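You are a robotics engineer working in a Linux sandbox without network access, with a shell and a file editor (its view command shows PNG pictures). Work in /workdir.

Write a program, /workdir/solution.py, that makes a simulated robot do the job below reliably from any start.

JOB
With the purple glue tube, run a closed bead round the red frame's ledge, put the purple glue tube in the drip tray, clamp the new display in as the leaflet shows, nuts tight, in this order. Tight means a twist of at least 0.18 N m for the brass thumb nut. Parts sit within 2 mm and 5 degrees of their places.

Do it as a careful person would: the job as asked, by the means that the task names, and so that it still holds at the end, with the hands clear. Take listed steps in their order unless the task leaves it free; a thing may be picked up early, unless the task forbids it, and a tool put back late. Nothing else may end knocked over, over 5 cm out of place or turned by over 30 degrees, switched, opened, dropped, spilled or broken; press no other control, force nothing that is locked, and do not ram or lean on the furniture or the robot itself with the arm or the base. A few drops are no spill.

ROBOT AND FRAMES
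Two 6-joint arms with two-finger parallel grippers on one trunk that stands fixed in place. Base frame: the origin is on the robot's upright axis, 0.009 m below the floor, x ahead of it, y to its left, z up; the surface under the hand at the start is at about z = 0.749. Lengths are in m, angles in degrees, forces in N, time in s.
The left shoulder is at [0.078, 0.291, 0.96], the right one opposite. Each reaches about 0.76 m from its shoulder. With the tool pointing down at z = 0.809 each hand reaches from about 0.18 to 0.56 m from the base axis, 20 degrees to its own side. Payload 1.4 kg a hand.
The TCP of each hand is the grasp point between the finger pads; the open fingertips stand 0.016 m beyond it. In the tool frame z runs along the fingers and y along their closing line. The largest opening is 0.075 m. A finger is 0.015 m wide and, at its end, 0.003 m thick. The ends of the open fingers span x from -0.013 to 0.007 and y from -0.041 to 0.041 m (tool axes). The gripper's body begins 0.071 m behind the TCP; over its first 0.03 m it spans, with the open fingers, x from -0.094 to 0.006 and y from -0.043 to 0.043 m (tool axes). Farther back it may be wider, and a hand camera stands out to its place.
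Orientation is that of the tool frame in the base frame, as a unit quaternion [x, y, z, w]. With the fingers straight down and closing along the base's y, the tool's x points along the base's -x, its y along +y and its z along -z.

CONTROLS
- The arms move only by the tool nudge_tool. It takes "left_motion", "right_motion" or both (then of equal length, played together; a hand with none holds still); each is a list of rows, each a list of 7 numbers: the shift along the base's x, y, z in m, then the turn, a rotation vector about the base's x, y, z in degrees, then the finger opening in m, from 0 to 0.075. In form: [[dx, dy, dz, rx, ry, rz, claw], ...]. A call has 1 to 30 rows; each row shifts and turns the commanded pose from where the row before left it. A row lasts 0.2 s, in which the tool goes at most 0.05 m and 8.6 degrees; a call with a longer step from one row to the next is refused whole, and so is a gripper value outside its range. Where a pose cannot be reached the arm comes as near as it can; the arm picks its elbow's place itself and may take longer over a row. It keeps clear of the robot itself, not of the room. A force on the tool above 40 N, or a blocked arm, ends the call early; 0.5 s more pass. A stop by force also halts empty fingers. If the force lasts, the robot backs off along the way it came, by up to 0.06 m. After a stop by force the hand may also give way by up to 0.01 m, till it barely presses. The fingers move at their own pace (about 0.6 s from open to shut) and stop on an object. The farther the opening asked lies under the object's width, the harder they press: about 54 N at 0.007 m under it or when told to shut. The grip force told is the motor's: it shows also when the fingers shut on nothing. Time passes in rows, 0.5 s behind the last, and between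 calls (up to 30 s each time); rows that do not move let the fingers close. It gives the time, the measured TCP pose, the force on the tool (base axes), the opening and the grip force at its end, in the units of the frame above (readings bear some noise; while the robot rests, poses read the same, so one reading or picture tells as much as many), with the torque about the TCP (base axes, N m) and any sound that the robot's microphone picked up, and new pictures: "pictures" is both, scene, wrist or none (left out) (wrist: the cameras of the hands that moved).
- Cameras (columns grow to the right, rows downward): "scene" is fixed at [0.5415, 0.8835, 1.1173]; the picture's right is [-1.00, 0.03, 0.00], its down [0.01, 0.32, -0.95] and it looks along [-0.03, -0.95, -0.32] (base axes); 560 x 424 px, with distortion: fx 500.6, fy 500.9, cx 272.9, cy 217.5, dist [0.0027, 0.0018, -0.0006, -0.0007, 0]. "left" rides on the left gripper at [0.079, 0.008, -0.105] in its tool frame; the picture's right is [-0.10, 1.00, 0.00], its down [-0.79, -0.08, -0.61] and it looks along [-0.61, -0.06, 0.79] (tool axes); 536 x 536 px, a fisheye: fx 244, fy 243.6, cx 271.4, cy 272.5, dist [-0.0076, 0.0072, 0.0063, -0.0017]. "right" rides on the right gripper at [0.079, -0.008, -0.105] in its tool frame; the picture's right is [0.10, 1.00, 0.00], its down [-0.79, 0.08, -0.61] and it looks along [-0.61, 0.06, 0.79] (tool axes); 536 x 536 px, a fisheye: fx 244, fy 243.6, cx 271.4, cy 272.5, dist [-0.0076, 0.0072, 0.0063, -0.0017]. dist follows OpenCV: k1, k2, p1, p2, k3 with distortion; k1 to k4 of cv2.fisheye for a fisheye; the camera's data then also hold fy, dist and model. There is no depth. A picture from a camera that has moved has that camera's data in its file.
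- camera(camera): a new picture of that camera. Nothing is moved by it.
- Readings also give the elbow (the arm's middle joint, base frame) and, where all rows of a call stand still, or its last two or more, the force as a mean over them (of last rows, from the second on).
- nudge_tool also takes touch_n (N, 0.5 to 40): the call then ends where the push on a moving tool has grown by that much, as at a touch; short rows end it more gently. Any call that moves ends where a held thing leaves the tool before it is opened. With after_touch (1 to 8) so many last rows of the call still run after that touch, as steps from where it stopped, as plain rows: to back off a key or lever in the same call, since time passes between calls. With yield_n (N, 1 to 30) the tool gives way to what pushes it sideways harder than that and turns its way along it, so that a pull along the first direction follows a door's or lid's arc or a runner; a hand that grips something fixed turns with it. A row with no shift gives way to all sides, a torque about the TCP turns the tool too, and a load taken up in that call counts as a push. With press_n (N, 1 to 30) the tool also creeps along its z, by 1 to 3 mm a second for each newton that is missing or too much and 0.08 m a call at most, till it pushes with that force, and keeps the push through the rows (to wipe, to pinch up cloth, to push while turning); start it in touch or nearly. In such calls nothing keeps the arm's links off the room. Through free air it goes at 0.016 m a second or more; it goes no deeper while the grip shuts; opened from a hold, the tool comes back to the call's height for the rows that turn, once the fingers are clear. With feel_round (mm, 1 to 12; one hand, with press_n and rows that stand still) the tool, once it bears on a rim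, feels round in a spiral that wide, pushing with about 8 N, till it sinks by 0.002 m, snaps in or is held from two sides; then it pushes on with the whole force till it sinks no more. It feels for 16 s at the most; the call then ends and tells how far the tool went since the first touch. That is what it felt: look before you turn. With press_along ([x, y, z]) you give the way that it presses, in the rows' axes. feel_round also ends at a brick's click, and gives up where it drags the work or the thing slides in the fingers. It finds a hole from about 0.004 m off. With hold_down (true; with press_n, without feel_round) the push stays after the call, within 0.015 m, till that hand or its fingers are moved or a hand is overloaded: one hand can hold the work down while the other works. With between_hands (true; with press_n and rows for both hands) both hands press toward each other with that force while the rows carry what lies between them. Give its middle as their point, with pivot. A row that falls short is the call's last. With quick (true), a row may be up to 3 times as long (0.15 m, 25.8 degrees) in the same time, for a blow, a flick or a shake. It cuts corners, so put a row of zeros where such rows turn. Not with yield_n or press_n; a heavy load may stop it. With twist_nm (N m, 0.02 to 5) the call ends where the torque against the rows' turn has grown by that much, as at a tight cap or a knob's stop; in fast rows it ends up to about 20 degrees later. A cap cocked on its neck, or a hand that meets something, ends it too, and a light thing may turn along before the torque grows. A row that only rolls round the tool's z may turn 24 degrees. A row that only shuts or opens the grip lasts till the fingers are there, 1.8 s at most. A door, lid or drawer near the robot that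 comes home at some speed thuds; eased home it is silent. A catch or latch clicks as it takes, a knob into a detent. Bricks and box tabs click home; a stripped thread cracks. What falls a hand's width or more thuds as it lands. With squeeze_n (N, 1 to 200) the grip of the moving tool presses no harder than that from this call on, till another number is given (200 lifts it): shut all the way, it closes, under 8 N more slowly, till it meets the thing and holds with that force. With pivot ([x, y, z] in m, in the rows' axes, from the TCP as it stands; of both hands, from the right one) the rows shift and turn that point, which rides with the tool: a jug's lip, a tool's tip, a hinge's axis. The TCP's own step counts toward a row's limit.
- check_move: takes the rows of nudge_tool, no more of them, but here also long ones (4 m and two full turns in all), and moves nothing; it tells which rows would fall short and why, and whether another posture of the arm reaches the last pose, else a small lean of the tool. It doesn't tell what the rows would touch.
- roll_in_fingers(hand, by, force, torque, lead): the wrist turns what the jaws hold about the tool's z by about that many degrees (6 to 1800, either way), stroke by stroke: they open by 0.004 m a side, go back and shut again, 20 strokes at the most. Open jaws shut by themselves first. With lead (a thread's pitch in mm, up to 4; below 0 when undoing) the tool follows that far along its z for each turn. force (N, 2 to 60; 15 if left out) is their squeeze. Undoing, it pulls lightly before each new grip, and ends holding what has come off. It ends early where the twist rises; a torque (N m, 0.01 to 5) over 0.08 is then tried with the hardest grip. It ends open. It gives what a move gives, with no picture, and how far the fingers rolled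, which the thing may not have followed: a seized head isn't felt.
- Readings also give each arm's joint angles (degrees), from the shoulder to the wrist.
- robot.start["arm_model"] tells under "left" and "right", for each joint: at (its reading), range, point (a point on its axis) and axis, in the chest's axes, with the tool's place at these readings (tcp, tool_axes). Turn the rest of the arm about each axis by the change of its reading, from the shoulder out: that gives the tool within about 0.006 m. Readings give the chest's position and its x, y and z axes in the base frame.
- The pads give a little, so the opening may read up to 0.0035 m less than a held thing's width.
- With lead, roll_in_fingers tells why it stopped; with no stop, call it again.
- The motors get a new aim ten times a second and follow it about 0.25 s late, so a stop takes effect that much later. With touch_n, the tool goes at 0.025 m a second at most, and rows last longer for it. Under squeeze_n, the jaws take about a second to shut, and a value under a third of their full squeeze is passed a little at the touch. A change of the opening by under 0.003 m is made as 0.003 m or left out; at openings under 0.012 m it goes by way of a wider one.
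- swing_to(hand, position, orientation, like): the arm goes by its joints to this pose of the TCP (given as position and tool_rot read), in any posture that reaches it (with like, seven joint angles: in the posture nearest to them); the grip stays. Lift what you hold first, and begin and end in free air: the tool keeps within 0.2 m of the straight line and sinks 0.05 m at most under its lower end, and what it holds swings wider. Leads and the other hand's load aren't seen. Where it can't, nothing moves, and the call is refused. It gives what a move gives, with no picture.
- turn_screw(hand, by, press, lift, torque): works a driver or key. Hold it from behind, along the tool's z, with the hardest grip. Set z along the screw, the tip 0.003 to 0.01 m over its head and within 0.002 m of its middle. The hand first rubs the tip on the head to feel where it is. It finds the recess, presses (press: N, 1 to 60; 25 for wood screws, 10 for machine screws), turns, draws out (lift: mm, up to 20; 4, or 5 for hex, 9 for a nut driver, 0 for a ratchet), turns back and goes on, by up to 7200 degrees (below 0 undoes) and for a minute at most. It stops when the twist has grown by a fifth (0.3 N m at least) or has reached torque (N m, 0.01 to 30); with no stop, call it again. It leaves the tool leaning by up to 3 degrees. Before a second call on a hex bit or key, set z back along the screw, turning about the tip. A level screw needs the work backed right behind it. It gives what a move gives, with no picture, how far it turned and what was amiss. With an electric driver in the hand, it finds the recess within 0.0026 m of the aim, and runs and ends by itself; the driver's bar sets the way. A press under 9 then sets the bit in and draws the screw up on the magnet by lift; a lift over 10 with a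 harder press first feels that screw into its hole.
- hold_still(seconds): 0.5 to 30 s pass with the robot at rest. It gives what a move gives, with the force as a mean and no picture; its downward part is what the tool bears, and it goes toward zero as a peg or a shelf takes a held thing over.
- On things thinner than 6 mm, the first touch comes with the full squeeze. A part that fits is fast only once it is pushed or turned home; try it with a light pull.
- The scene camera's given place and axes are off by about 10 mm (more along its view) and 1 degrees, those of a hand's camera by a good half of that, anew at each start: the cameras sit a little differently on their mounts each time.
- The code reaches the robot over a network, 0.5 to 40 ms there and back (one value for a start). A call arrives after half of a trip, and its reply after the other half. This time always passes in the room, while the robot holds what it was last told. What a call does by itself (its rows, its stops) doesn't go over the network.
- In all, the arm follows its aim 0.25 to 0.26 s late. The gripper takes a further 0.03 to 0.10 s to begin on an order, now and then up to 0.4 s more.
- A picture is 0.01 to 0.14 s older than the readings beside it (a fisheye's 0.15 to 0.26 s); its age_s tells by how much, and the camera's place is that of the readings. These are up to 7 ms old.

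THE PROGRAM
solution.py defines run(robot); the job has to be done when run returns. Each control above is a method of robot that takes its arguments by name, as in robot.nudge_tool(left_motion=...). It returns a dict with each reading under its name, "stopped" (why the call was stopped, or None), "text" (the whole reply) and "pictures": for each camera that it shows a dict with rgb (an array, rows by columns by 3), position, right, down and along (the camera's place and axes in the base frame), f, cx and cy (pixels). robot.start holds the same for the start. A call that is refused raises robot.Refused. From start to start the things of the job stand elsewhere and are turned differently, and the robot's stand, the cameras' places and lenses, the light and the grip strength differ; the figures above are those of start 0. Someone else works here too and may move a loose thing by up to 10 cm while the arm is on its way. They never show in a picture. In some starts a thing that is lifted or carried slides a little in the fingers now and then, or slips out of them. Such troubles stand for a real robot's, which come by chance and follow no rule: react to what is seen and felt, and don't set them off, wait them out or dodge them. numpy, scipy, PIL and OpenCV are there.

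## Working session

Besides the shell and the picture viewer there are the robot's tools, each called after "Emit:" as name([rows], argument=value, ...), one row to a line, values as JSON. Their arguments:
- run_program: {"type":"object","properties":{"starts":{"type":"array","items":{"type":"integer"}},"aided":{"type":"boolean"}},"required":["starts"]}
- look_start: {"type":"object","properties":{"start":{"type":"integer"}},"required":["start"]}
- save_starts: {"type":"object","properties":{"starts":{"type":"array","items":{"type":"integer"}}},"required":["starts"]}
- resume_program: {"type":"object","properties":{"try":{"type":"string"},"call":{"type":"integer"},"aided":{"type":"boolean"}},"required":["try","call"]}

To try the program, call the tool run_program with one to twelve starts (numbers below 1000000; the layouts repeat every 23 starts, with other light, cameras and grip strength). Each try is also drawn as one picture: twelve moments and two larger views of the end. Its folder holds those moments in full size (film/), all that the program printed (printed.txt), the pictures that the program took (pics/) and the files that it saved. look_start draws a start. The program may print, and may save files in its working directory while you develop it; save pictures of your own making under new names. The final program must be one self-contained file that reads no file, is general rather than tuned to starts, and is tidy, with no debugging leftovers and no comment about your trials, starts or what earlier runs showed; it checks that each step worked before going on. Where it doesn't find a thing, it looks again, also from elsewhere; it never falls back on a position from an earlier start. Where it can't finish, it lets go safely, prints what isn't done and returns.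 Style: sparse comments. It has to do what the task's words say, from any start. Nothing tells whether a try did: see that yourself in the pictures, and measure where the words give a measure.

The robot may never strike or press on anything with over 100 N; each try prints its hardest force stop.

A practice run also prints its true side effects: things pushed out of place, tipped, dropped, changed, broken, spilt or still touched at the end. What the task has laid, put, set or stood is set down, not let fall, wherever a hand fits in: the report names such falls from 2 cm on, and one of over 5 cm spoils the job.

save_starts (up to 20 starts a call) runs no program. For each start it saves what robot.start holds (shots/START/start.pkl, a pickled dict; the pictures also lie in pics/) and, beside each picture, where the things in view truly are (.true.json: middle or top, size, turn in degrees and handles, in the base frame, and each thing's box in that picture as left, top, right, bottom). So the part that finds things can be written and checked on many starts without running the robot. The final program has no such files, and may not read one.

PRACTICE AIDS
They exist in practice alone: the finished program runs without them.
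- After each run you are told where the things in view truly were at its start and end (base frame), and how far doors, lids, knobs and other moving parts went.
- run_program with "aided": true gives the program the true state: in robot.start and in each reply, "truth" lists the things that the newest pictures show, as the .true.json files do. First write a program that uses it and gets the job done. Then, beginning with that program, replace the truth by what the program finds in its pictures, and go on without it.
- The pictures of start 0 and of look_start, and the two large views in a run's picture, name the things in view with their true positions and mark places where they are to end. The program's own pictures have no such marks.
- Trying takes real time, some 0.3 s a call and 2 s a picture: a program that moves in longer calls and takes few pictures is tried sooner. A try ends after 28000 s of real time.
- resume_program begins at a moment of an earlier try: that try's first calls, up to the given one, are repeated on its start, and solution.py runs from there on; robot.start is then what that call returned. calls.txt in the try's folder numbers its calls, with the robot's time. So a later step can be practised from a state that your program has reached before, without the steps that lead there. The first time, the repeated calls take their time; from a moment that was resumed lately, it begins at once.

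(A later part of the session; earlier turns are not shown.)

```bash
cd /workdir && cat src/look.py
```

```text
# ------------------------------------------------------------ finding things

class Lookout(Bench):
    """Finds the things and keeps both arms calibrated on the press."""

    SURVEY = [(20, 0.25, 10), (15, 0.47, 25), (-12, 0.5, 30), (-40, 0.48, 25), (-55, 0.3, 5), (-15, 0.25, 5)]

    def __init__(self, robot):
        super().__init__(robot)
        self.frame = np.eye(4)
        self.fitted = []

    def look(self, arm):
        other = self.other(arm)
        joints = balls(other, other.q)[[4, 8, 10], :3]
        cube = box(*[(-0.035, 0.035)] * 3)
        view = arm.look().without(other.tool, gripper_solids(other.opening))
        return view.without(np.eye(4), [np.r_[a + cube, b + cube] for a, b in zip(joints, joints[1:])])

    def unloaded(self, view):
        for thing in filter(None, (arm.load for arm in self.arms)):
            view = view.without(thing.pose, thing.solids)
        return view

    def survey(self, arm):
        views = []
        for place in self.SURVEY:
            self.travel(arm, self.berth(arm, *place))
            views.append(self.unloaded(self.look(arm)))
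        return views

    def glances(self, arm, target, radius, count, eyes=()):
        views, shown = [], target + circle(radius, count=8)
        for _ in range(count):
            self.vantage(arm, target, shown, 0.15 + radius, afresh(target, [*eyes, *(view.pose[:3, 3] for view in views)], 50))
            views.append(self.unloaded(self.look(arm)))
        return views

    def watch(self, arm, target, distance, steep, coming=()):
        """Have the other hand's camera look on."""
        eye, shown = apply(arm.tool, arm.mount[:3, 3]), apply(self.press.pose, BASE_EDGES["at"][::15])
        self.vantage(self.other(arm), target, shown, distance, afresh(target, eye, steep), coming)

    def take_stock(self):
        for arm in self.arms:
            self.park(arm)
        everything = []
        for arm in self.arms:
            views = self.survey(arm)
            self.calibrate(arm, views)
            views += self.glances(arm, self.press.centre, 0.1, 3)
            self.calibrate(arm, views[-3:])
            self.park(arm)
            for view in views:
                view.pose = arm.place(view.q) @ arm.mount
            everything += views
        for thing in self.things[1:]:
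            self.spot(thing, everything, BENCH, [thing.rest])
        self.ground = Ground(everything, self.table)
        self.posts = self.ground.posts
        for thing in (self.display, self.pad, self.tray, self.stand):
            if not thing.lost:
                self.posts = self.posts[norm(self.posts - thing.centre, axis=1) > 0.15]
        if self.tube.lost:
            self.search(self.tube)
        self.floor = self.table + 0.006

    def calibrate(self, arm, views):
        seen = [(view, fits[0]) for view in views if (fits := self.press.candidates([view], BENCH + Z * (self.table - TABLE_Z), 2))]
        seen = [(view, fit) for view, fit in seen if fit.count > 150]
        if self.press.lost and seen:
            T = max((fit for _, fit in seen), key=counted).pose
            self.press.pose, self.press.lost = level(T), False
            self.table = T[2, 3] + TABLE_Z
        arm.sightings += [sighting(view, fit, 0.0005, rad(0.08)) for view, fit in seen]
        if not arm.sightings:
            raise Setback("the press with the red frame is not in sight")
        arm.calibrate(self.press.pose)

    def spot(self, thing, views, region, heights):
        rivals = [other for other in self.things if type(other) is type(thing) and other is not thing and not other.lost]
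        fits = [fit for height in heights for fit in thing.candidates(views, region + Z * (self.table + height))
                if all(norm(gap(fit.pose, other.pose, Z * 0.007)[:3]) > 0.014 for other in rivals)]
        if fits:
            thing.pose, thing.lost = thing.upright(max(fits, key=merit).pose), False
            DEV.tell(self, "spot", thing, max(fits, key=merit))  #DEV
        return bool(fits)

    def search(self, thing):
        """Look for a thing round its last place, then all over the bench."""
        heights = (0, 0.012, 0.024, 0.036) if thing.hand else (0, 0.012)
        free = [arm for arm in self.arms if not arm.load]
        if thing.pose is not None:
            target = np.r_[thing.centre[:2], self.table + 0.03]
            arm = min(self.arms, key=lambda arm: norm(target - arm.chain.foot) + 0.2 * (arm not in free))
            with contextlib.suppress(Setback):
                if self.spot(thing, self.glances(arm, target, 0.12, 4), around(target, 0.18), heights):
                    return
        if not self.spot(thing, [view for arm in free for view in self.survey(arm)], BENCH, heights):
            raise Setback(f"the {thing.name} is not in sight")

    def refit(self, thing, views, spread=None):
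        fits = [thing.match(views, moved(thing.pose, shift), spread, prior=thing.pose) for shift in NEARBY]
        fit = max(fits, key=counted)
        DEV.tell(self, "refit", thing, fit)  #DEV
        if not fit.good:
            thing.lost = True
            raise Setback(f"the {thing.name} is not where it was")
        thing.pose = thing.upright(fit.pose)

    def marks(self, eye):
        """The edges of the press as it now looks."""
        parts = [BASE_EDGES]
        if self.plate not in self.fitted:
            parts.append(shifted(RIM if self.fitted else FRAME_EDGES, self.frame))
        for thing in self.fitted[1:]:
            T = inv(self.press.pose) @ thing.pose
            parts.append(shifted(thing.edges(apply(inv(T), eye)), T))
        parts += [stud_edges(eye, stud) for k, stud in enumerate(STUDS) if all(nut.stud != k for nut in self.nuts)]
        return np.concatenate(parts)

    def find_marks(self, view):
        fits = []
        for thing in self.things:
            if thing.hand and not thing.lost and thing not in self.fitted:
                view = view.without(thing.pose, thing.solids)
        for shift, reaches in [(0, (6, 3, 2)), *((shift, (10, 6, 3, 2)) for shift in NEARBY)]:
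            fits.append(Fit([view], self.marks, moved(self.press.pose, shift), (5, 5, 5, 1, 1, 1), reaches, self.press.pose))
            if fits[-1].support > 0.75:
                break
        return max(fits, key=counted)

    def anchor(self, arm):
        """A picture whose camera pose, and with it the hand's, is set right by the press."""
        view = self.look(arm)
        fit = self.find_marks(view)
        before = arm.tool  #DEV
        view.anchored = fit.support > 0.45 and fit.count * fit.support > 28
        if view.anchored:
            if fit.support > 0.65 and fit.count > 150 and all(abs(q - arm.q).max() > rad(15) for q, _, _ in arm.sightings):
                arm.sightings.append(sighting(view, fit, 0.0005, rad(0.08)))
                arm.calibrate(self.press.pose)
            arm.pin(sighting(view, fit), self.press.pose)
            view.pose = arm.tool @ arm.mount
        DEV.say(f"{'anchor' if fit.support > 0.55 else 'WEAK'} {arm.side} {fit.count} {fit.support:.2f}", gap(before, arm.tool)[:3] / MM); arm.log[-1] += (view.pose,)  #DEV
        return view

    def follow_frame(self, views):
        """The frame lies loose between its guides."""
        views = [self.unloaded(view) for view in views]
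        fit = Fit(views, RIM if self.fitted else FRAME_EDGES, self.press.pose @ self.frame, (0.7, 0.7, 0.01, 0.01, 0.01, 0.4), (4, 2))
        if fit.support > 0.6 and fit.count > 30:
            self.frame = inv(self.press.pose) @ fit.pose
        DEV.say(f"frame {fit.count} {fit.support:.2f}", gap(np.eye(4), self.frame)[[0, 1, 5]] * [1000, 1000, 57.3])  #DEV

    def measure(self, arm):
        """See with both cameras how the held thing sits in the hand."""
        thing = arm.load
        views = [self.anchor(self.other(arm)), self.anchor(arm)]
        if not any(view.anchored for view in views):
            raise Setback("the press cannot be made out")
        fit = thing.track([view.within(arm.tool) for view in views])
        told = copy.copy(fit); told.pose = arm.tool @ fit.pose; DEV.tell(self, f"measure{len(thing.seen)}", thing, told, arm.tool @ thing.hold)  #DEV
        if fit.support < 0.65 * thing.sure or fit.count < 15:
            raise Setback(f"the {thing.name} cannot be made out in the hand")
        thing.pose, thing.hold = arm.tool @ fit.pose, fit.pose
        if not self.fitted:
            self.follow_frame(views)
        return views
```

```bash
cd /workdir && cat src/arm.py
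```

```text
# ----------------------------------------------------------------- one arm

DOWN = np.diag([-1.0, 1, -1])
JOINTS = np.arange(6)


class Setback(Exception):
    """A step did not work out and may be tried again."""


def facing(azimuth, tilt=0.0, lean=0.0):
    """Tool axes: fingers down, tipped outward by tilt and sideways by lean, seen along azimuth."""
    return rot(Z * azimuth) @ rot(X * lean) @ rot(-Y * tilt) @ DOWN


def moved(T, shift):
    return pose(T[:3, 3] + shift, T[:3, :3])


def gap(A, B, point=(0, 0, 0)):
    """Shift of a point that rides along, and turn, that lead from pose A to pose B."""
    return np.r_[apply(B, point) - apply(A, point), rotvec(B @ inv(A))]


def between(A, B, share):
    step = gap(A, B) * share
    return pose(A[:3, 3] + step[:3], rot(step[3:]) @ A[:3, :3])


def line(A, B, stride):
    step = gap(A, B)
    count = max(1, math.ceil(max(norm(step[:3]) / stride, norm(step[3:]) / rad(5))))
    return [between(A, B, (k + 1) / count) for k in range(count)]


class Friction:
    """Running estimate of each joint's dead band: its middle, its half width and the kick that just moves it."""

    USUAL = rad([[0, -0.15, -0.2, -0.05, 0, 0], [0.6, 1.15, 0.9, 0.9, 0.7, 0.5], [0.5, 1.3, 0.9, 0.4, 0.5, 0.4]])
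    DOUBT = rad([[0.15, 0.3, 0.35, 0.45, 0.2, 0.2], [0.1, 0.25, 0.2, 0.1, 0.1, 0.08], [0.2, 0.5, 0.4, 0.2, 0.15, 0.15]])
    JITTER = rad([0.2, 0.25, 0.25, 0.27, 0.2, 0.2])
    REST = rad([0.35, 0.7, 0.5, 0.5, 0.35, 0.3])
    YIELD = np.array([0.45, 0.65, 0.58, 0.45, 0.42, 0.36])
    PASSED = 0.65
    # A kick would fling the arm across the free play of its first joint.
    KICKED = JOINTS > 0

    def __init__(self):
        self.state = self.USUAL.copy()
        self.wide = np.einsum("kj,kl->jkl", self.DOUBT ** 2, np.eye(3))
        self.cover = self.wide.copy()
        self.burden = np.zeros(6)

    @property
    def middle(self):
        return self.state[0] + self.burden

    def forget(self, share):
        share = min(share, 1)
        self.cover += share * (self.wide - self.cover)
        self.state[1:] += 0.4 * share * (self.USUAL - self.state)[1:]

    def learn(self, slopes, surprise, used, noise):
        H = np.array(slopes).T
        spread = np.einsum("jkl,jl->jk", self.cover, H)
        gain = spread / ((spread * H).sum(1) + noise ** 2)[:, None] * used[:, None]
        self.state += gain.T * np.clip(surprise, -rad(1.2), rad(1.2))
        self.cover -= np.einsum("jk,jl->jkl", gain, spread)
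        self.forget(0.02)

    def lead(self, change):
        return self.middle + self.state[1] * np.clip(change / rad(0.12), -1, 1)

    def held(self, lag, went, wanted, rough=1.0):
        way = np.sign(np.where(abs(went) > rad(0.1), went, wanted))
        surprise = lag - self.middle - way * self.state[1]
        stuck = (abs(went) <= rad(0.1)) & (surprise * way > 0)
        self.learn([way * way, way, 0 * way], surprise + stuck * way * self.JITTER / 2,
                   stuck | (abs(went) > rad(0.1)), self.JITTER * rough)

    def kick(self, change):
        way = np.sign(change) * self.KICKED
        rest = np.where(self.KICKED, self.middle + way * self.REST, change + self.lead(change))
        return rest, way * np.clip(self.state[2] + abs(change) / self.YIELD, 0, rad(4))

    def kicked(self, went, wanted):
        way = np.sign(wanted)
        surprise = (wanted - went) * way / self.YIELD + (went * way < rad(0.03)) * self.JITTER / 2
        self.learn([way / self.PASSED, 0 * way, way * way], surprise, way != 0, self.JITTER * 1.3)


def sighting(view, fit, shift=0.0, turn=0.0):
    """A landmark's pose in the camera's frame, with the matrix that whitens its errors."""
    seen = inv(view.pose) @ fit.pose
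    lever = np.eye(6)
    lever[:3, 3:] = np.cross(np.eye(3), inv(seen)[:3, 3])
    cover = 2 * fit.cover + lever * np.repeat([shift, turn], 3) ** 2 @ lever.T
    return view.q, seen, np.linalg.inv(np.linalg.cholesky(cover))


def sag(q):
    lift, fore, hand = np.cumsum(q[1:4])
    fore, level = math.cos(fore - 0.24), math.cos(hand)
    return rad([0, 0.22 * math.sin(lift) + 0.14 * fore + 0.04 * level, 0.43 * fore + 0.12 * level,
                0.73 * level, -0.62 * math.sin(q[4]) * math.sin(hand), 0])


class Arm:
    """Commands one soft arm in joint space and keeps track of where its tool truly is."""

    PLAY = rad(0.16)
    STIFFNESS = np.array([80, 80, 80, 40, 10, 10])
    # Joint offsets, shift and tilt of the foot, length of the upper arm.
    USUAL = np.r_[np.zeros(10), rad(-0.95), 0]
    DOUBT = np.r_[rad([2, 0.3, 0.4, 3.5, 1.5, 3]), 0.025, 0.025, 0.02, rad([0.3, 0.3]), 0.002]

    def __init__(self, robot, side):
        start = robot.start
        self.robot, self.side = robot, side
        self.chain, self.true = Chain(side, start), Chain(side, start)
        self.adjust(self.USUAL)
        self.local = np.zeros(6)
        self.q = self.chain.joints(start)
        self.log = []  #DEV
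        self.claw = OPEN
        self.load = None
        self.friction = Friction()
        self.note(start)
        self.aim, self.calls = self.read, 0
        self.sightings = []
        self.lens = View(start["pictures"][side])
        self.mount = self.lens.pose = find_mount(self.lens, side, self.read, self.opening)

    def note(self, reply):
        self.reply = reply
        self.opening = reply[self.side + "_opening"]
        self.read = pose(reply[self.side + "_position"], Rotation.from_quat(reply[self.side + "_tool_rot"]).as_matrix())
        q = self.chain.joints(reply)
        weight = np.repeat([7.0, 0.9], 3)
        J = self.jacobian(q) * weight[:, None]
        q = q + np.linalg.solve(J.T @ J + np.eye(6), J.T @ (weight * gap(self.chain.forward(q), self.read)))
        self.play = q[0] - self.PLAY, q[0] + self.PLAY
        q[0] = np.clip(self.q[0], *self.play)
        self.q = q
        self.friction.burden = J[2] / weight[2] / self.STIFFNESS * (self.load.weight if self.load else 0)

    def jacobian(self, q, point=(0, 0, 0)):
        T = self.chain.forward(q)
        return np.stack([gap(T, self.chain.forward(q + 1e-5 * d), point) / 1e-5 for d in np.eye(6)], 1)

    def adjust(self, errors):
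        self.errors = errors
        self.true.UPPER = Chain.UPPER + errors[11]
        self.base = pose(self.chain.foot + errors[6:9], rot([*errors[9:11], 0])) @ pose(-self.chain.foot)

    def place(self, q):
        return self.base @ self.true.forward(q + self.errors[:6] + self.local + sag(q))

    @property
    def tool(self):
        return self.place(self.q)

    def solve(self, T):
        q = self.true.inverse(inv(self.base) @ T)
        if q is None:
            return None
        q = q - self.errors[:6] - self.local
        q = q - sag(q)
        return q if (q > Chain.LOW).all() and (q < Chain.HIGH).all() else None

    def reach(self, T):
        q = self.solve(T)
        if q is None:
            raise Setback(f"the {self.side} arm does not reach there")
        return q

    def bearing(self, point):
        x, y = (point - self.chain.foot)[:2]
        return math.atan2(y, x)

    def misfit(self, sighting, mark, change=0):
        q, seen, whiten = sighting
        return whiten @ gap(np.eye(4), inv(mark) @ self.place(q + change) @ self.mount @ seen)

    def calibrate(self, mark):
        """Fit the arm's errors to all sightings of a landmark."""
        def residuals(x):
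            self.adjust(self.USUAL + x * self.DOUBT)
            return np.concatenate([x, *(self.misfit(sighting, mark) for sighting in self.sightings)])

        self.local = np.zeros(6)
        residuals(least_squares(residuals, (self.errors - self.USUAL) / self.DOUBT, loss="soft_l1", f_scale=3).x)

    def pin(self, sighting, mark):
        """Take up what is left of the arm's error in this posture."""
        def residuals(change):
            return np.r_[self.misfit(sighting, mark, change), (self.local + change) / rad(0.25)]

        change = least_squares(residuals, np.zeros(6), x_scale=0.01).x
        slack = (JOINTS == 0) * (np.clip(self.q[0] + change[0], *self.play) - self.q[0])
        self.q, self.local = self.q + slack, self.local + change - slack

    def send(self, path, **options):
        for row in range(0, len(path), 30):
            rows = []
            for q in path[row:row + 30]:
                T = self.chain.forward(q)
                step = gap(self.aim, T)
                rows.append([*step[:3].tolist(), *deg(step[3:]).tolist(), float(self.claw)])
                self.aim = T
            reply = self.robot.nudge_tool(**{self.side + "_motion": rows}, **options)
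            self.note(reply)
            self.calls += 1
            self.log.append((np.array(path[row:row + 30]), self.claw, {k: v for k, v in reply.items() if k.startswith(self.side) or k == "clock"}, self.q))  #DEV
            [print("   >>", x) for x in reply["text"].split("\n") if "joints allow" not in x and (":" not in x[:24] or "reach" in x or not x.startswith(("clock", "left", "right", "chest")))]  #DEV
            short = reply["stopped"] or "out of reach" in reply["text"]
            try:
                self.feel_load()
            finally:
                if short:
                    self.rejoin()
            if short:
                raise Setback(f"a move of the {self.side} arm was cut short ({reply['stopped'] or 'out of reach'})")

    def feel_load(self):
        thing = self.load
        if thing:
            thing.pose = self.tool @ thing.hold
            if self.opening < thing.width - 0.009 or "left the tool" in str(self.reply["stopped"]):
                self.load, thing.lost = None, True
                raise Setback(f"the {thing.name} slipped out of the fingers")

    def rejoin(self):
        """Make the commanded pose known again: it is lost in a move that is cut short, and drifts from call to call."""
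        self.aim, self.calls = self.read, 0
        self.friction.state[0] = Friction.USUAL[0]
        with contextlib.suppress(self.robot.Refused):
            self.note(self.robot.swing_to(hand=self.side, position=self.reply[self.side + "_position"],
                                          orientation=self.reply[self.side + "_tool_rot"],
                                          like=self.reply[self.side + "_joint angles"]))

    def aimed(self):
        return self.chain.inverse(self.aim)

    def steps(self, a, b, speed=1.0):
        poses = [self.chain.forward(a + (b - a) * t) for t in np.linspace(0, 1, 9)]
        gaps = np.array([gap(A, B) for A, B in zip(poses, poses[1:])])
        count = math.ceil(8 * max(norm(gaps[:, :3], axis=1).max() / 0.04, norm(gaps[:, 3:], axis=1).max() / rad(8)) / speed + 1e-6)
        return [a + (b - a) * (k + 1) / count for k in range(count)]

    def follow(self, commands, speed=1.0, rest=1, **options):
        path = [self.aimed()]
        for q in commands:
            path += self.steps(path[-1], q, speed)
        self.send(path[1:] + path[-1:] * rest, **options)

    def trace(self, path, free=True, **options):
        """Run through joint positions, each command led by the friction band."""
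        before = self.q
        changes = np.diff([before, *path], axis=0)
        far = abs(changes).sum(0).max()
        options.setdefault("rest", 1 if far < rad(4) else 3)
        self.follow([q + self.friction.lead(change * min(len(path), 3)) for q, change in zip(path, changes)], **options)
        self.friction.forget(far / rad(60))
        if free:
            went = self.q - before if len(path) == 1 else changes[-1]
            self.friction.held(self.aimed() - self.q, went, changes[-1], 1 if far < rad(4) else 1.6)

    def catch_up(self, q):
        """Lift the tool the rest of the way where friction has left it short of a posture."""
        for _ in range(3):
            if self.place(q)[2, 3] - self.tool[2, 3] > 0.006:
                self.follow([np.clip(self.aimed() + q - self.q, Chain.LOW - 0.04, Chain.HIGH + 0.04)])

    def glide(self, T, speed=0.04, **options):
        self.trace([self.reach(P) for P in line(self.tool, T, 0.2 * speed)], **options)

    def grip(self, opening, rows=4, **options):
        self.claw = opening
        self.follow([self.q + self.friction.middle], rest=rows - 1, **options)

    def clasp(self, force, width=0.0):
        for _ in range(8):
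            before = self.opening
            self.grip(0, 4, squeeze_n=force)
            if before - self.opening < 0.0005 or self.opening < width:
                return

    def pulse(self, change, free=True):
        before = self.q
        rest, kick = self.friction.kick(change)
        self.follow([before + rest, before + rest + kick, before + rest], 1.2)
        if free:
            went, kicked = self.q - before, Friction.KICKED
            self.friction.kicked(went, change * kicked)
            self.friction.held(self.aimed() - self.q, went * ~kicked, change * ~kicked, 0.6)
        self.log[-1] += (change,)  #DEV

    def twist(self, point):
        """The torque on the tool about the upright through a point."""
        return (self.reply[self.side + "_moment"] + np.cross(self.tool[:3, 3] - point, self.reply[self.side + "_contact_force"]))[2]

    def miss(self, T, point, within):
        """How far the tool is off T, in units of the tolerances (mm and degrees)."""
        return gap(self.tool, T, point) / metric(within)

    def settle(self, T, point=(0, 0, 0), within=(1, 1, 1, 1.5, 1.5, 1.5), tries=12, free=True):
        """Kick the joints over their friction in small pulses till the tool is at T."""
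        scatter = rad([0.09, 0.13, 0.14, 0.13, 0.07, 0.07])
        for left in range(tries, -1, -1):
            error = self.miss(T, point, within)
            if norm(error.reshape(2, 3), axis=1).max() < 1:
                return True
            if not left:
                return False
            J = self.jacobian(self.q, point) / metric(within)[:, None]
            plans = []
            for mask in range(1, 64):
                used = (mask >> JOINTS) & 1 > 0
                change = np.zeros(6)
                change[used] = np.linalg.lstsq(J[:, used], error, rcond=None)[0]
                plans.append((norm(error - J @ change) ** 2 + 0.3 * norm(J * scatter * used) ** 2, change))
            change = min(plans, key=first)[1]
            self.pulse(change * min(1, rad(0.9) / abs(change).max()), free)

    def ease(self, T, point=(0, 0, 0), within=(1, 1, 1, 1.5, 1.5, 1.5), stride=0.004, free=True):
        for P in line(self.tool, T, stride)[:-1]:
            self.settle(P, point, np.multiply(within, 1.5), 3, free)
        return self.settle(T, point, within, 12 if free else 4, free)

    def look(self):
        for _ in range(4):
            before = self.q
            self.note(self.robot.hold_still(seconds=0.5))
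            if abs(self.q - before).max() < rad(0.1):
                break
        self.feel_load()
        reply = self.robot.camera(camera=self.side)
        view = View(reply["pictures"][self.side])
        view.q, view.pose = self.q, self.tool @ self.mount
        self.truth = reply.get("truth"); DEV.shots += 1  #DEV
        self.log.append(("look", self.q, self.opening, view.pose, DEV.shots, self.truth, self.load and self.load.pose))  #DEV
        return view.without(self.tool, gripper_solids(self.opening))
```

```bash
cd /workdir && cat src/plan.py src/things.py
```

```text
# --------------------------------------------------------- keeping in the clear

def studded(solids, spacing):
    """Points about that far apart on the edges and across the faces of convex solids."""
    points = []
    for solid in solids:
        a, b = solid[ConvexHull(solid).simplices[:, [[0, 1], [1, 2], [2, 0]]].reshape(-1, 2).T]
        points.append(np.linspace(a, b, 25).reshape(-1, 3))
    points = np.concatenate([*solids, *points])
    return points[np.unique(np.round(points / spacing), axis=0, return_index=True)[1]]


@functools.cache
def hand_points(opening):
    solids = gripper_solids(opening) + [np.r_[np.eye(3), -np.eye(3)] * 0.018 + [0.088, 0, -0.117]]
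    fine = studded(solids, 0.005)
    return np.r_[studded(solids, 0.018), fine[fine[:, 2] > -0.01]]


def balls(arm, q):
    """The arm as spheres: rows of centre and radius."""
    (shoulder, elbow, wrist, knuckle), T = arm.chain.links(q)
    hand = apply(T, np.array([[-44, 0, -125], [-44, 0, -75], [-15, 0, -30], [0, 0, 0], [35, 0, -117], [88, 0, -117]]) * MM)
    centres = np.r_[np.linspace(shoulder, elbow, 5), np.linspace(elbow, wrist, 5)[1:], [knuckle], hand]
    return np.c_[centres, np.array([55, 45, 45, 45, 55, 45, 45, 45, 50, 50, 40, 62, 45, 30, 15, 22]) * MM]


def apart(a, b):
    return (cdist(a[:, :3], b[:, :3]) - a[:, 3:] - b[:, 3]).min()


class Trunk(Thing):
    blocks = blocks((20, 0, 95, 400, 0, 800, 905), (0, 0, 45, 45, 45, 0, 1600), (60, 300, 55, 55, 55, 800, 1000), (60, -300, 55, 55, 55, 800, 1000))


def strain(q):
    """Cost of a posture: a stretched elbow is hard to steer finely, and joints need room to their stops."""
    return (max(0, -deg(q[2]) - 25) / 20) ** 2 + 4 * np.exp(-deg(np.minimum(q - Chain.LOW, Chain.HIGH - q)) / 4).sum()


def afresh(target, eyes, steep):
    """Rates lines of sight: unlike those from the given eyes, and about so steep."""
    before = unit(np.reshape(eyes, (-1, 3)) - target)
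    return lambda back: 3 * max((before @ back) ** 2, default=0) + ((deg(math.asin(back[2])) - steep) / 20) ** 2 + 20 * max(0, 0.42 - back[2])


class Bench:
    """The two arms, what is known of the things, and safe ways among them."""

    def __init__(self, robot):
        self.arms = [Arm(robot, side) for side in ("left", "right")]
        self.trunk = Trunk(np.eye(4))
        self.press, self.tray, self.stand = Press(), Tray(), Stand()
        self.tube, self.display, self.pad, self.plate = Tube(), Display(), Pad(), Plate()
        self.nuts = [Nut() for _ in STUDS]
        self.things = [self.press, self.stand, self.tube, self.tray, self.display, self.pad, self.plate, *self.nuts]
        self.table = 0.74
        self.floor = self.table + 0.175
        self.ground, self.posts = None, np.zeros((0, 3))

    def other(self, arm):
        return self.arms[arm is self.arms[0]]

    def room(self, points, *ignored):
        """The least distance from the points to the things on the bench."""
        low, high = points.min(0) - 0.17, points.max(0) + 0.17
        near = [thing for thing in self.things if not thing.lost and thing not in ignored
                and ((low < thing.centre) & (thing.centre < high)).all()]
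        return min([0.04, *(thing.distance(points) for thing in near)])

    def cost(self, arm, T, opening, *ignored):
        """How awkward a working pose is; infinite where the hand cannot be."""
        q = arm.solve(T)
        if q is None or self.trunk.distance(balls(arm, q)[8:, :3]) < 0.06:
            return np.inf
        points = apply(T, hand_points(opening))
        room = self.room(points, *ignored)
        tips = hand_points(opening)[:, 2] > 0
        if room < 0 or points[tips, 2].min() < self.table - 0.005:
            return np.inf
        room = min(room, points[~tips, 2].min() - self.table)
        crowd = (cdist(self.posts[:, :2], points[points[:, 2] < self.table + 0.13, :2]) < 0.025).any(0).sum()
        return strain(q) + (0.006 / (room + 0.002)) ** 2 + min(3, crowd / 20) if room > 0 else np.inf

    def bulk(self, arm):
        load = [apply(arm.load.hold, studded(arm.load.solids, 0.012))] if arm.load else []
        return np.concatenate([hand_points(round(arm.opening, 2)), *load])

    def leeway(self, arm, q, bulk):
        """Room to spare for an arm that passes through a posture."""
        points, other = apply(arm.place(q), bulk), self.other(arm)
        return min(self.room(points, arm.load), points[:, 2].min() - self.floor,
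                   self.trunk.distance(balls(arm, q)[8:, :3]) - 0.05, apart(balls(arm, q), balls(other, other.q)) - 0.02)

    def route(self, arm, goal):
        """The lowest way to a posture that keeps clear: up, across and down."""
        bulk, ends = self.bulk(arm), [arm.tool, arm.place(goal)]
        wanted = min(0.018, *(self.leeway(arm, q, bulk) - 0.002 for q in (arm.q, goal)))
        best = -np.inf, None

        def raised(T, level):
            rise = max(0, level - T[2, 3])
            inward = unit((arm.chain.foot - T[:3, 3]) * [1, 1, 0])
            options = (arm.solve(moved(T, rise * (Z + pull * inward))) for pull in (0, 0.3, 0.6, 1))
            return min((q for q in options if q is not None), key=lambda q: max(strain(q), 2), default=None)

        for level in min(T[2, 3] for T in ends) + np.array([0, 0.025, 0.05, 0.08, 0.12, 0.17, 0.23]):
            stops = [arm.q, *(raised(T, level) for T in ends if level > T[2, 3] + 0.005), goal]
            if any(q is None for q in stops):
                continue
            path = np.concatenate([np.linspace(a, b, 2 + int(abs(b - a).max() / rad(2.5))) for a, b in zip(stops, stops[1:])])
            places = np.array([arm.place(q)[:3, 3] for q in path])
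            needed = np.minimum(0.018, wanted + 0.3 * cdist(places, places[[0, -1]]).min(1))
            spare = min(self.leeway(arm, q, bulk) - need for q, need in zip(path, needed))
            if spare > best[0]:
                best = spare, stops[1:]
            if spare >= 0:
                break
        return best

    def travel(self, arm, T):
        goal, other = arm.reach(T), self.other(arm)
        spare, stops = self.route(arm, goal)
        if (spare < 0 or apart(balls(arm, goal), balls(other, other.q)) < 0.03) and not other.load and not self.parked(other):
            self.run(other, self.route(other, other.reach(self.berth(other))))
            spare, stops = self.route(arm, goal)
        self.run(arm, (spare, stops))

    def run(self, arm, route):
        spare, stops = route
        spare < 0 and print(f"   route {arm.side} spare {spare * 1000:.0f}")  #DEV
        if spare < -0.012:
            raise Setback(f"no clear way for the {arm.side} arm")
        if arm.calls > 20:
            arm.rejoin()
        arm.local = arm.local * math.exp(-abs(stops[-1] - arm.q).max() / rad(30))
        for q in stops:
            arm.trace([q], speed=0.5 if arm.load else 0.9)
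            if arm.tool[2, 3] < self.table + (0.3 if arm.load else 0.15):
                arm.catch_up(q)

    def berth(self, arm, azimuth=35, radius=0.25, tilt=10):
        azimuth = rad(azimuth) * np.sign(arm.chain.foot[1])
        return pose(arm.chain.foot + rot(Z * azimuth) @ [radius, 0, 0.04], facing(azimuth, rad(tilt)))

    def parked(self, arm):
        return norm(gap(arm.tool, self.berth(arm))[:3]) < 0.04

    def park(self, arm):
        if not self.parked(arm):
            self.travel(arm, self.berth(arm))

    def rise(self, arm, height, speed=0.04):
        """Go straight up, or as straight as the arm's reach allows."""
        inward = unit((arm.chain.foot - arm.tool[:3, 3]) * [1, 1, 0])
        goals = [moved(arm.tool, height * (Z + pull * inward)) for pull in (0, 0.15, 0.4, 1)]
        path = next(([q for q in map(arm.solve, line(arm.tool, T, 0.2 * speed)) if q is not None]
                     for T in goals if arm.solve(T) is not None), None)
        path = path or [arm.q - (JOINTS == 1) * height / 0.45]
        arm.trace(path, free=False)
        arm.catch_up(path[-1])

    def vantage(self, arm, target, shown, distance, dislike, coming=()):
        """Bring a hand's camera to where it has a clear view of the target, from the side least disliked."""
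        other, bulk, options = self.other(arm), self.bulk(arm), []
        lens = arm.lens.without(np.eye(4), gripper_solids(arm.opening if arm.load else arm.claw))
        for turn, tilt in itertools.product(range(-100, 101, 20), range(-32, 81, 16)):
            axes = facing(arm.bearing(target) + rad(turn), rad(tilt))
            for low, aside in [*itertools.product((-2, 13), (0, 24, -24)), (26, 0), (38, 0)]:
                back = -axes @ rot(X * rad(aside)) @ rot(-Y * rad(low)) @ Z
                rating = dislike(back) + abs(aside) / 100
                for scale in (1, 1.2, 1.45, 1.8, 2.3):
                    T = pose(target + back * distance * scale - axes @ arm.mount[:3, 3], axes)
                    q = arm.solve(T)
                    if q is not None:
                        seen = lens.sees(lens.pixel(apply(inv(T), [target, *shown])))
                        effort = strain(q) / 3 + abs(q - arm.q).max() / 4
                        options.append((rating + effort + 2 * scale - 8 * seen.mean() - 8 * seen[0], q, T))
        screen = apply(other.tool, hand_points(round(other.opening, 2)))
        busy = np.concatenate([balls(other, q) for q in (other.q, *coming)])
        for _, q, T in sorted(options, key=first):
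            sight = np.linspace(apply(T, arm.mount[:3, 3]), target, 30)[:-4]
            if (apart(balls(arm, q), busy) > 0.045 and self.leeway(arm, q, bulk) > 0.025 and cdist(sight, screen).min() > 0.014
                    and apart(np.c_[sight, np.zeros(len(sight))], balls(other, other.q)[:11]) > 0.01
                    and self.room(sight, self.tube, other.load) > 0.002):
                route = self.route(arm, q)
                if route[0] >= 0:
                    return self.run(arm, route)
        raise Setback(f"the {arm.side} camera finds no place to look from")


# ---------------------------------------------------- the things of the job

NEARBY = 0.005 * np.array([0 * X, X, -X, Y, -Y])


def level(T):
    return pose(T[:3, 3], rot(Z * math.atan2(T[1, 0], T[0, 0])))


def merit(fit):
    return fit.support * fit.count ** 0.25


def blocks(*rows):
    """Rounded upright boxes from rows of (x, y, half x, half y, corner radius, bottom, top) in mm."""
    return np.array([[x, y, (low + high) / 2, a - r, b - r, (high - low) / 2, r] for x, y, a, b, r, low, high in rows]) * MM


def pinch(azimuth, tilt, clear, bite=0.007):
    """Tool pose whose fingertips end clear above a thing's underside and by bite past its middle."""
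    height = clear + 0.007 * math.cos(tilt) + 0.006 * abs(math.sin(tilt))
    return pose(Z * height, facing(azimuth, tilt)) @ pose(Z * (bite - 0.016))


class Thing:
    """A thing of the job: how it looks, what room it takes and how it is held."""

    period, rest, size, sure = 180, 0.0, 0.05, 0.6
    spread, play, wobble = (6, 6, 8, 6, 6, 4), (2, 2, 2, 2, 2, 2), 0.0
    spots, tint = np.zeros((0, 3)), LIGHT
    squeeze, gape, weight, nearby, rigid = 12, OPEN, 0.0, 1.0, True

    def __init__(self, T=None):
        self.pose, self.lost = T, T is None
        self.home = self.hold = self.hand = None
        self.seen = []

    @property
    def centre(self):
        return apply(self.pose, self.blocks[0, :3])

    @property
    def in_hand(self):
        return self.hand is not None and self.hand.load is self

    def distance(self, points):
        p = abs(apply(inv(self.pose), points)[:, None] - self.blocks[:, :3]) - self.blocks[:, 3:6]
        side = norm(np.maximum(p[..., :2], 0), axis=2) + np.minimum(p[..., :2].max(2), 0) - self.blocks[:, 6]
        outside = np.hypot(np.maximum(side, 0), np.maximum(p[..., 2], 0))
        return (outside + np.minimum(np.maximum(side, p[..., 2]), 0)).min()

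    def near(self, T, within):
        return (abs(gap(np.eye(4), inv(T) @ self.pose)) < metric(within)).all()

    def coloured(self, views, T):
        shares = [np.zeros(0)]
        for view in views if len(self.spots) else []:
            uv = view.pixel(apply(T, self.spots))
            colour = view.sample(view.rgb, uv)[view.sees(uv)]
            shares.append(colour @ self.tint / (colour.mean(1) + 10))
        shares = np.concatenate(shares)
        self.shares = shares  #DEV
        return (shares < 0.15).sum() <= 0.25 * len(shares)

    def upright(self, T):
        return level(T) if T[2, 2] > math.cos(rad(self.wobble)) else T

    def match(self, views, guess, spread=None, reaches=(8, 4, 2), prior=None):
        fit = Fit(views, self.edges, guess, self.spread if spread is None else spread, reaches, prior)
        close = min(norm(gap(view.pose, fit.pose)[:3]) for view in views) < 0.5
        fit.good = close and fit.support > self.sure and fit.count > 15 and self.coloured(views, fit.pose)
        return fit

    def polish(self, views, fit):
        """Hop out of a fit that has caught on other edges near by."""
        for _ in range(3):
            ray = unit(fit.pose[:3, 3] - views[-1].pose[:3, 3])
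            hops = [0.003 * depth * ray + 0.25 * fit.pose[:3, :3] @ shift for depth in (0, 1, -1) for shift in NEARBY]
            best = max((self.match(views, moved(fit.pose, hop), self.play, (2.5, 2, 2), fit.pose) for hop in hops), key=counted)
            if best.count < 1.03 * fit.count + 2:
                break
            fit = best
        return fit

    def track(self, views):
        """The thing's pose in the hand, from views placed in the tool's frame."""
        fit = self.match(views, self.hold, self.play, (6, 3, 2))
        if fit.support < 0.8:
            swings = [pose(axes=rot(Y * angle)) for angle in rad([-30, -20, -12, -5, 5, 12, 20, 30])]
            slides = [pose(shift * far) for shift in NEARBY[1:, [0, 2, 1]] for far in (1, 2.5)]
            other = max((self.match(views, T @ self.hold, self.play, (10, 5, 3, 2)) for T in swings + slides), key=counted)
            fit = other if other.count > 1.25 * fit.count else fit
        if not self.rigid:
            return fit
        fit, earlier, self.seen = self.polish(views, fit), self.seen[-6:], views
        if earlier:
            joint = self.polish(earlier + views, self.match(earlier + views, self.hold, self.play, (3, 2)))
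            steady = self.match(views, joint.pose, np.full(6, 0.001), (2,))
            if steady.count > 0.87 * fit.count:
                fit, self.seen = steady, earlier + views
        return fit

    def seeds(self, views, ground, count):
        return scan(views, self.edges, ground, rad(np.arange(0, self.period, 5)), count)

    def candidates(self, views, ground, count=10):
        fits = [self.match(nearest(views, T @ pose(self.blocks[0, :3]), self.size), T) for T in self.seeds(views, ground, count)]
        return sorted((fit for fit in fits if fit.good), key=merit, reverse=True)

    def grasps(self):
        return [((tilt / 40) ** 2, pinch(rad(azimuth), rad(tilt), self.clear)) for azimuth in self.azimuths for tilt in self.tilts]

    def stances(self):
        return [pose(axes=rot(Z * turn)) for turn in rad(np.arange(0, self.period, 30))]

    def approach(self, grasp, distance):
        return moved(self.pose @ grasp, Z * distance)

    def fills(self, opening):
        return -0.0045 < opening - self.width < 0.0012

    def held(self, tool):
        hold = inv(tool) @ self.pose
        middle = apply(hold, Z * inv(hold)[2, 3])
        return moved(hold, -Y * middle[1])


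class Press(Thing):
    name, period, rest, sure = "press", 360, -TABLE_Z, 0.8
    spread = (20, 20, 30, 6, 6, 5)
    edges = PRESS_EDGES
    blocks = blocks((0, 0, 66, 112, 0, -12, 0), (0, 0, 36, 78, 8, 0, 6), *((x, y, 3, 3, 3, 0, 35) for x, y, _ in STUDS / MM))


class Tray(Thing):
    name = "drip tray"
    edges = TRAY_EDGES
    blocks = blocks((0, 0, 110, 42, 0, 0, 4), *((107 * s, 0, 3, 42, 0, 0, 18) for s in (1, -1)),
                    *((0, 40 * s, 110, 3, 0, 0, 18) for s in (1, -1)))


class Stand(Thing):
    name, period, size, sure = "glue stand", 1, 0.03, 0.33
    spread = (6, 6, 2, 0.1, 0.1, 1)
    edges = staticmethod(stand_edges)
    blocks = blocks((0, 0, 20, 20, 20, 0, 62), (0, 0, 35, 35, 35, 0, 5))


class Tube(Thing):
    name, size, sure, lift = "glue tube", 0.02, 0.4, 0.09
    width, squeeze, gape, weight, rigid = 0.018, 8, 0.055, 0.4, False
    nearby = np.array([0.1, 1, 0.2, 1, 0.2, 0.5])
    spread, play = (5, 5, 5, 4, 4, 20), (4, 4, 3, 3, 3, 1)
    solids = TUBE_SOLIDS
    blocks = blocks((0, 0, 21, 12, 10, 22, 153), (0, 0, 3, 3, 3, 0, 22))
    sheathed = True

    def edges(self, eye):
        edges = np.concatenate([tube_outline(eye), tube_edges(eye)])
        return edges[edges["at"][:, 2] > 0.056 * self.sheathed]

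    def seeds(self, views, ground, count):
        if self.sheathed:
            stands = scan(views, stand_edges, ground, np.zeros(1), 2)
            return [T @ pose(Z * 0.012, rot(Z * yaw)) for T in stands for yaw in rad([0, 45, 90, 135])]
        flat = self.lying(0, 90, 0, 0.083)
        ground, count = ground + Z * 0.016, count // 2
        outlined = scan(views, shifted(self.edges(Y), flat), ground, rad(np.arange(0, 360, 5)), count)
        ways = [self.lying(*way) for way in itertools.product((0, 180), (96, 84), (0, 30, -30), (0.075, 0.083, 0.091))]
        return [T @ way for T in (*outlined, *purple_patches(views, ground)) for way in ways]

    def candidates(self, views, ground, count=10):
        return [fit for fit in super().candidates(views, ground, count) if self.sheathed or fit.support > 0.52]

    @staticmethod
    def lying(heading, pitch, roll, middle):
        return pose(-Z * 0.004, rot(Z * rad(heading)) @ rot(X * rad(pitch)) @ rot(Z * rad(roll))) @ pose(-Z * middle)

    def grasps(self):
        turns, backs = (range(-30, 31, 15), [0]) if self.sheathed else (range(-90, 90, 15), [0.011])
        return [(((tilt - 55) / 20) ** 2 + abs(turn) / 20, pose(Z * 0.095, facing(rad(side + turn), rad(tilt))) @ pose(-Z * back))
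                for side in (0, 180) for turn in turns for tilt in (45, 55, 65, 75, 90) for back in backs]

    def approach(self, grasp, distance):
        T = self.pose @ grasp
        return moved(T, -1.6 * distance * unit(T[:3, 2] * [1, 1, 0.3]) if self.sheathed else Z * distance)

    def fills(self, opening):
        return 0.011 < opening < 0.045

    def held(self, tool):
        hold = super().held(tool)
        return hold @ pose(axes=rot(Z * self.sheathed * wrap(math.atan2(-hold[1, 0], hold[1, 1]), np.pi)))


class Display(Thing):
    name, period, rest = "display", 360, 0.012
    edges, solids = DISPLAY_EDGES, [DISPLAY_SOLID]
    blocks = blocks((0, 0, 34, 76.5, 8, 0, 3))
    spots, tint = circle(0.002, 0.003, (0, 0.062), 4), RED
    width, squeeze, weight, clear, lift = 0.068, 30, 0.6, -0.001, 0.03
    azimuths, tilts, turns = (-90, 90), range(-15, 46, 5), (0,)


class Pad(Thing):
    name, rest = "rubber pad", 0.012
    solids = [PAD_SOLID]
    blocks = blocks((0, 0, 28, 72, 0, 0, 8))
    spots, tint = rounded(0.02, 0.064, 0.008), ORANGE
    width, squeeze, weight, clear, lift = 0.056, 22, 0.7, 0.002, 0.03
    azimuths, tilts, turns = (-90, 90), range(-15, 46, 5), (0, 180)

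    def edges(self, eye):
        """The rubber is narrower while it is squeezed."""
        return pad_edges(eye, 27.1 if self.in_hand else 27.83)


class Plate(Thing):
    name, rest, size, sure = "press plate", 0.012, 0.06, 0.55
    edges, solids = staticmethod(plate_edges), [SHEET, KNOB]
    blocks = blocks((0, 0, 62, 84, 0, 0, 8), (0, 0, 15, 15, 15, 8, 35))
    width, squeeze, gape, weight, clear, lift = 0.03, 40, 0.06, 2.5, 0.014, 0.035
    azimuths, tilts, turns = range(0, 360, 10), range(0, 56, 5), (0, 180)

    def stances(self):
        return [moved(T, Z * 0.009) for T in super().stances()]


class Nut(Thing):
    name, period, size, sure = "thumb nut", 1, 0.01, 0.42
    spread, play, wobble = (6, 6, 6, 10, 10, 0.01), (2, 2, 2, 0.5, 0.5, 0.01), 13
    edges, solids = staticmethod(nut_edges), [NUT_SOLID]
    blocks = blocks((0, 0, 13, 13, 13, 0, 14))
    spots, tint = circle(0.007, 0.011, count=8), BRASS
    width, squeeze, gape, weight, clear, lift = 0.026, 30, 0.042, 0.5, 0.003, 0.03
    turns = range(0, 360, 15)
    stud, thread, drags = None, 0.0047, ()

    @staticmethod
    def on_rim(heading):
        return pose(Z * 0.0125, rot(Z * rad(heading)) @ rot(Y * rad(90))) @ pose(-Z * 0.009)

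    def seeds(self, views, ground, count):
        ways = [np.eye(4)]
        if self.home is not None:
            ways += [*map(self.on_rim, range(0, 360, 30)), pose(Z * 0.014, rot(Y * np.pi))]
        return [T @ way for T in super().seeds(views, ground, count) for way in ways]

    def stances(self):
        return [np.eye(4), *map(self.on_rim, range(45, 360, 90) if self.pose[2, 2] < -0.5 else ())]

    def grasps(self):
        usual = itertools.product(self.turns, (0, 10, 20, 30, 40, 46, 50, 55, 60, 75, 90, 110, 130, 143, -130), [0.007])
        far = itertools.product(range(0, 360, 4), (46, 49, 52, 54), [0.003])
        return [(min(abs(tilt) / 40, 1.5) ** 2 + 500 * (0.007 - bite), pinch(rad(azimuth), rad(tilt), self.clear, bite))
                for azimuth, tilt, bite in (*usual, *far)]
```

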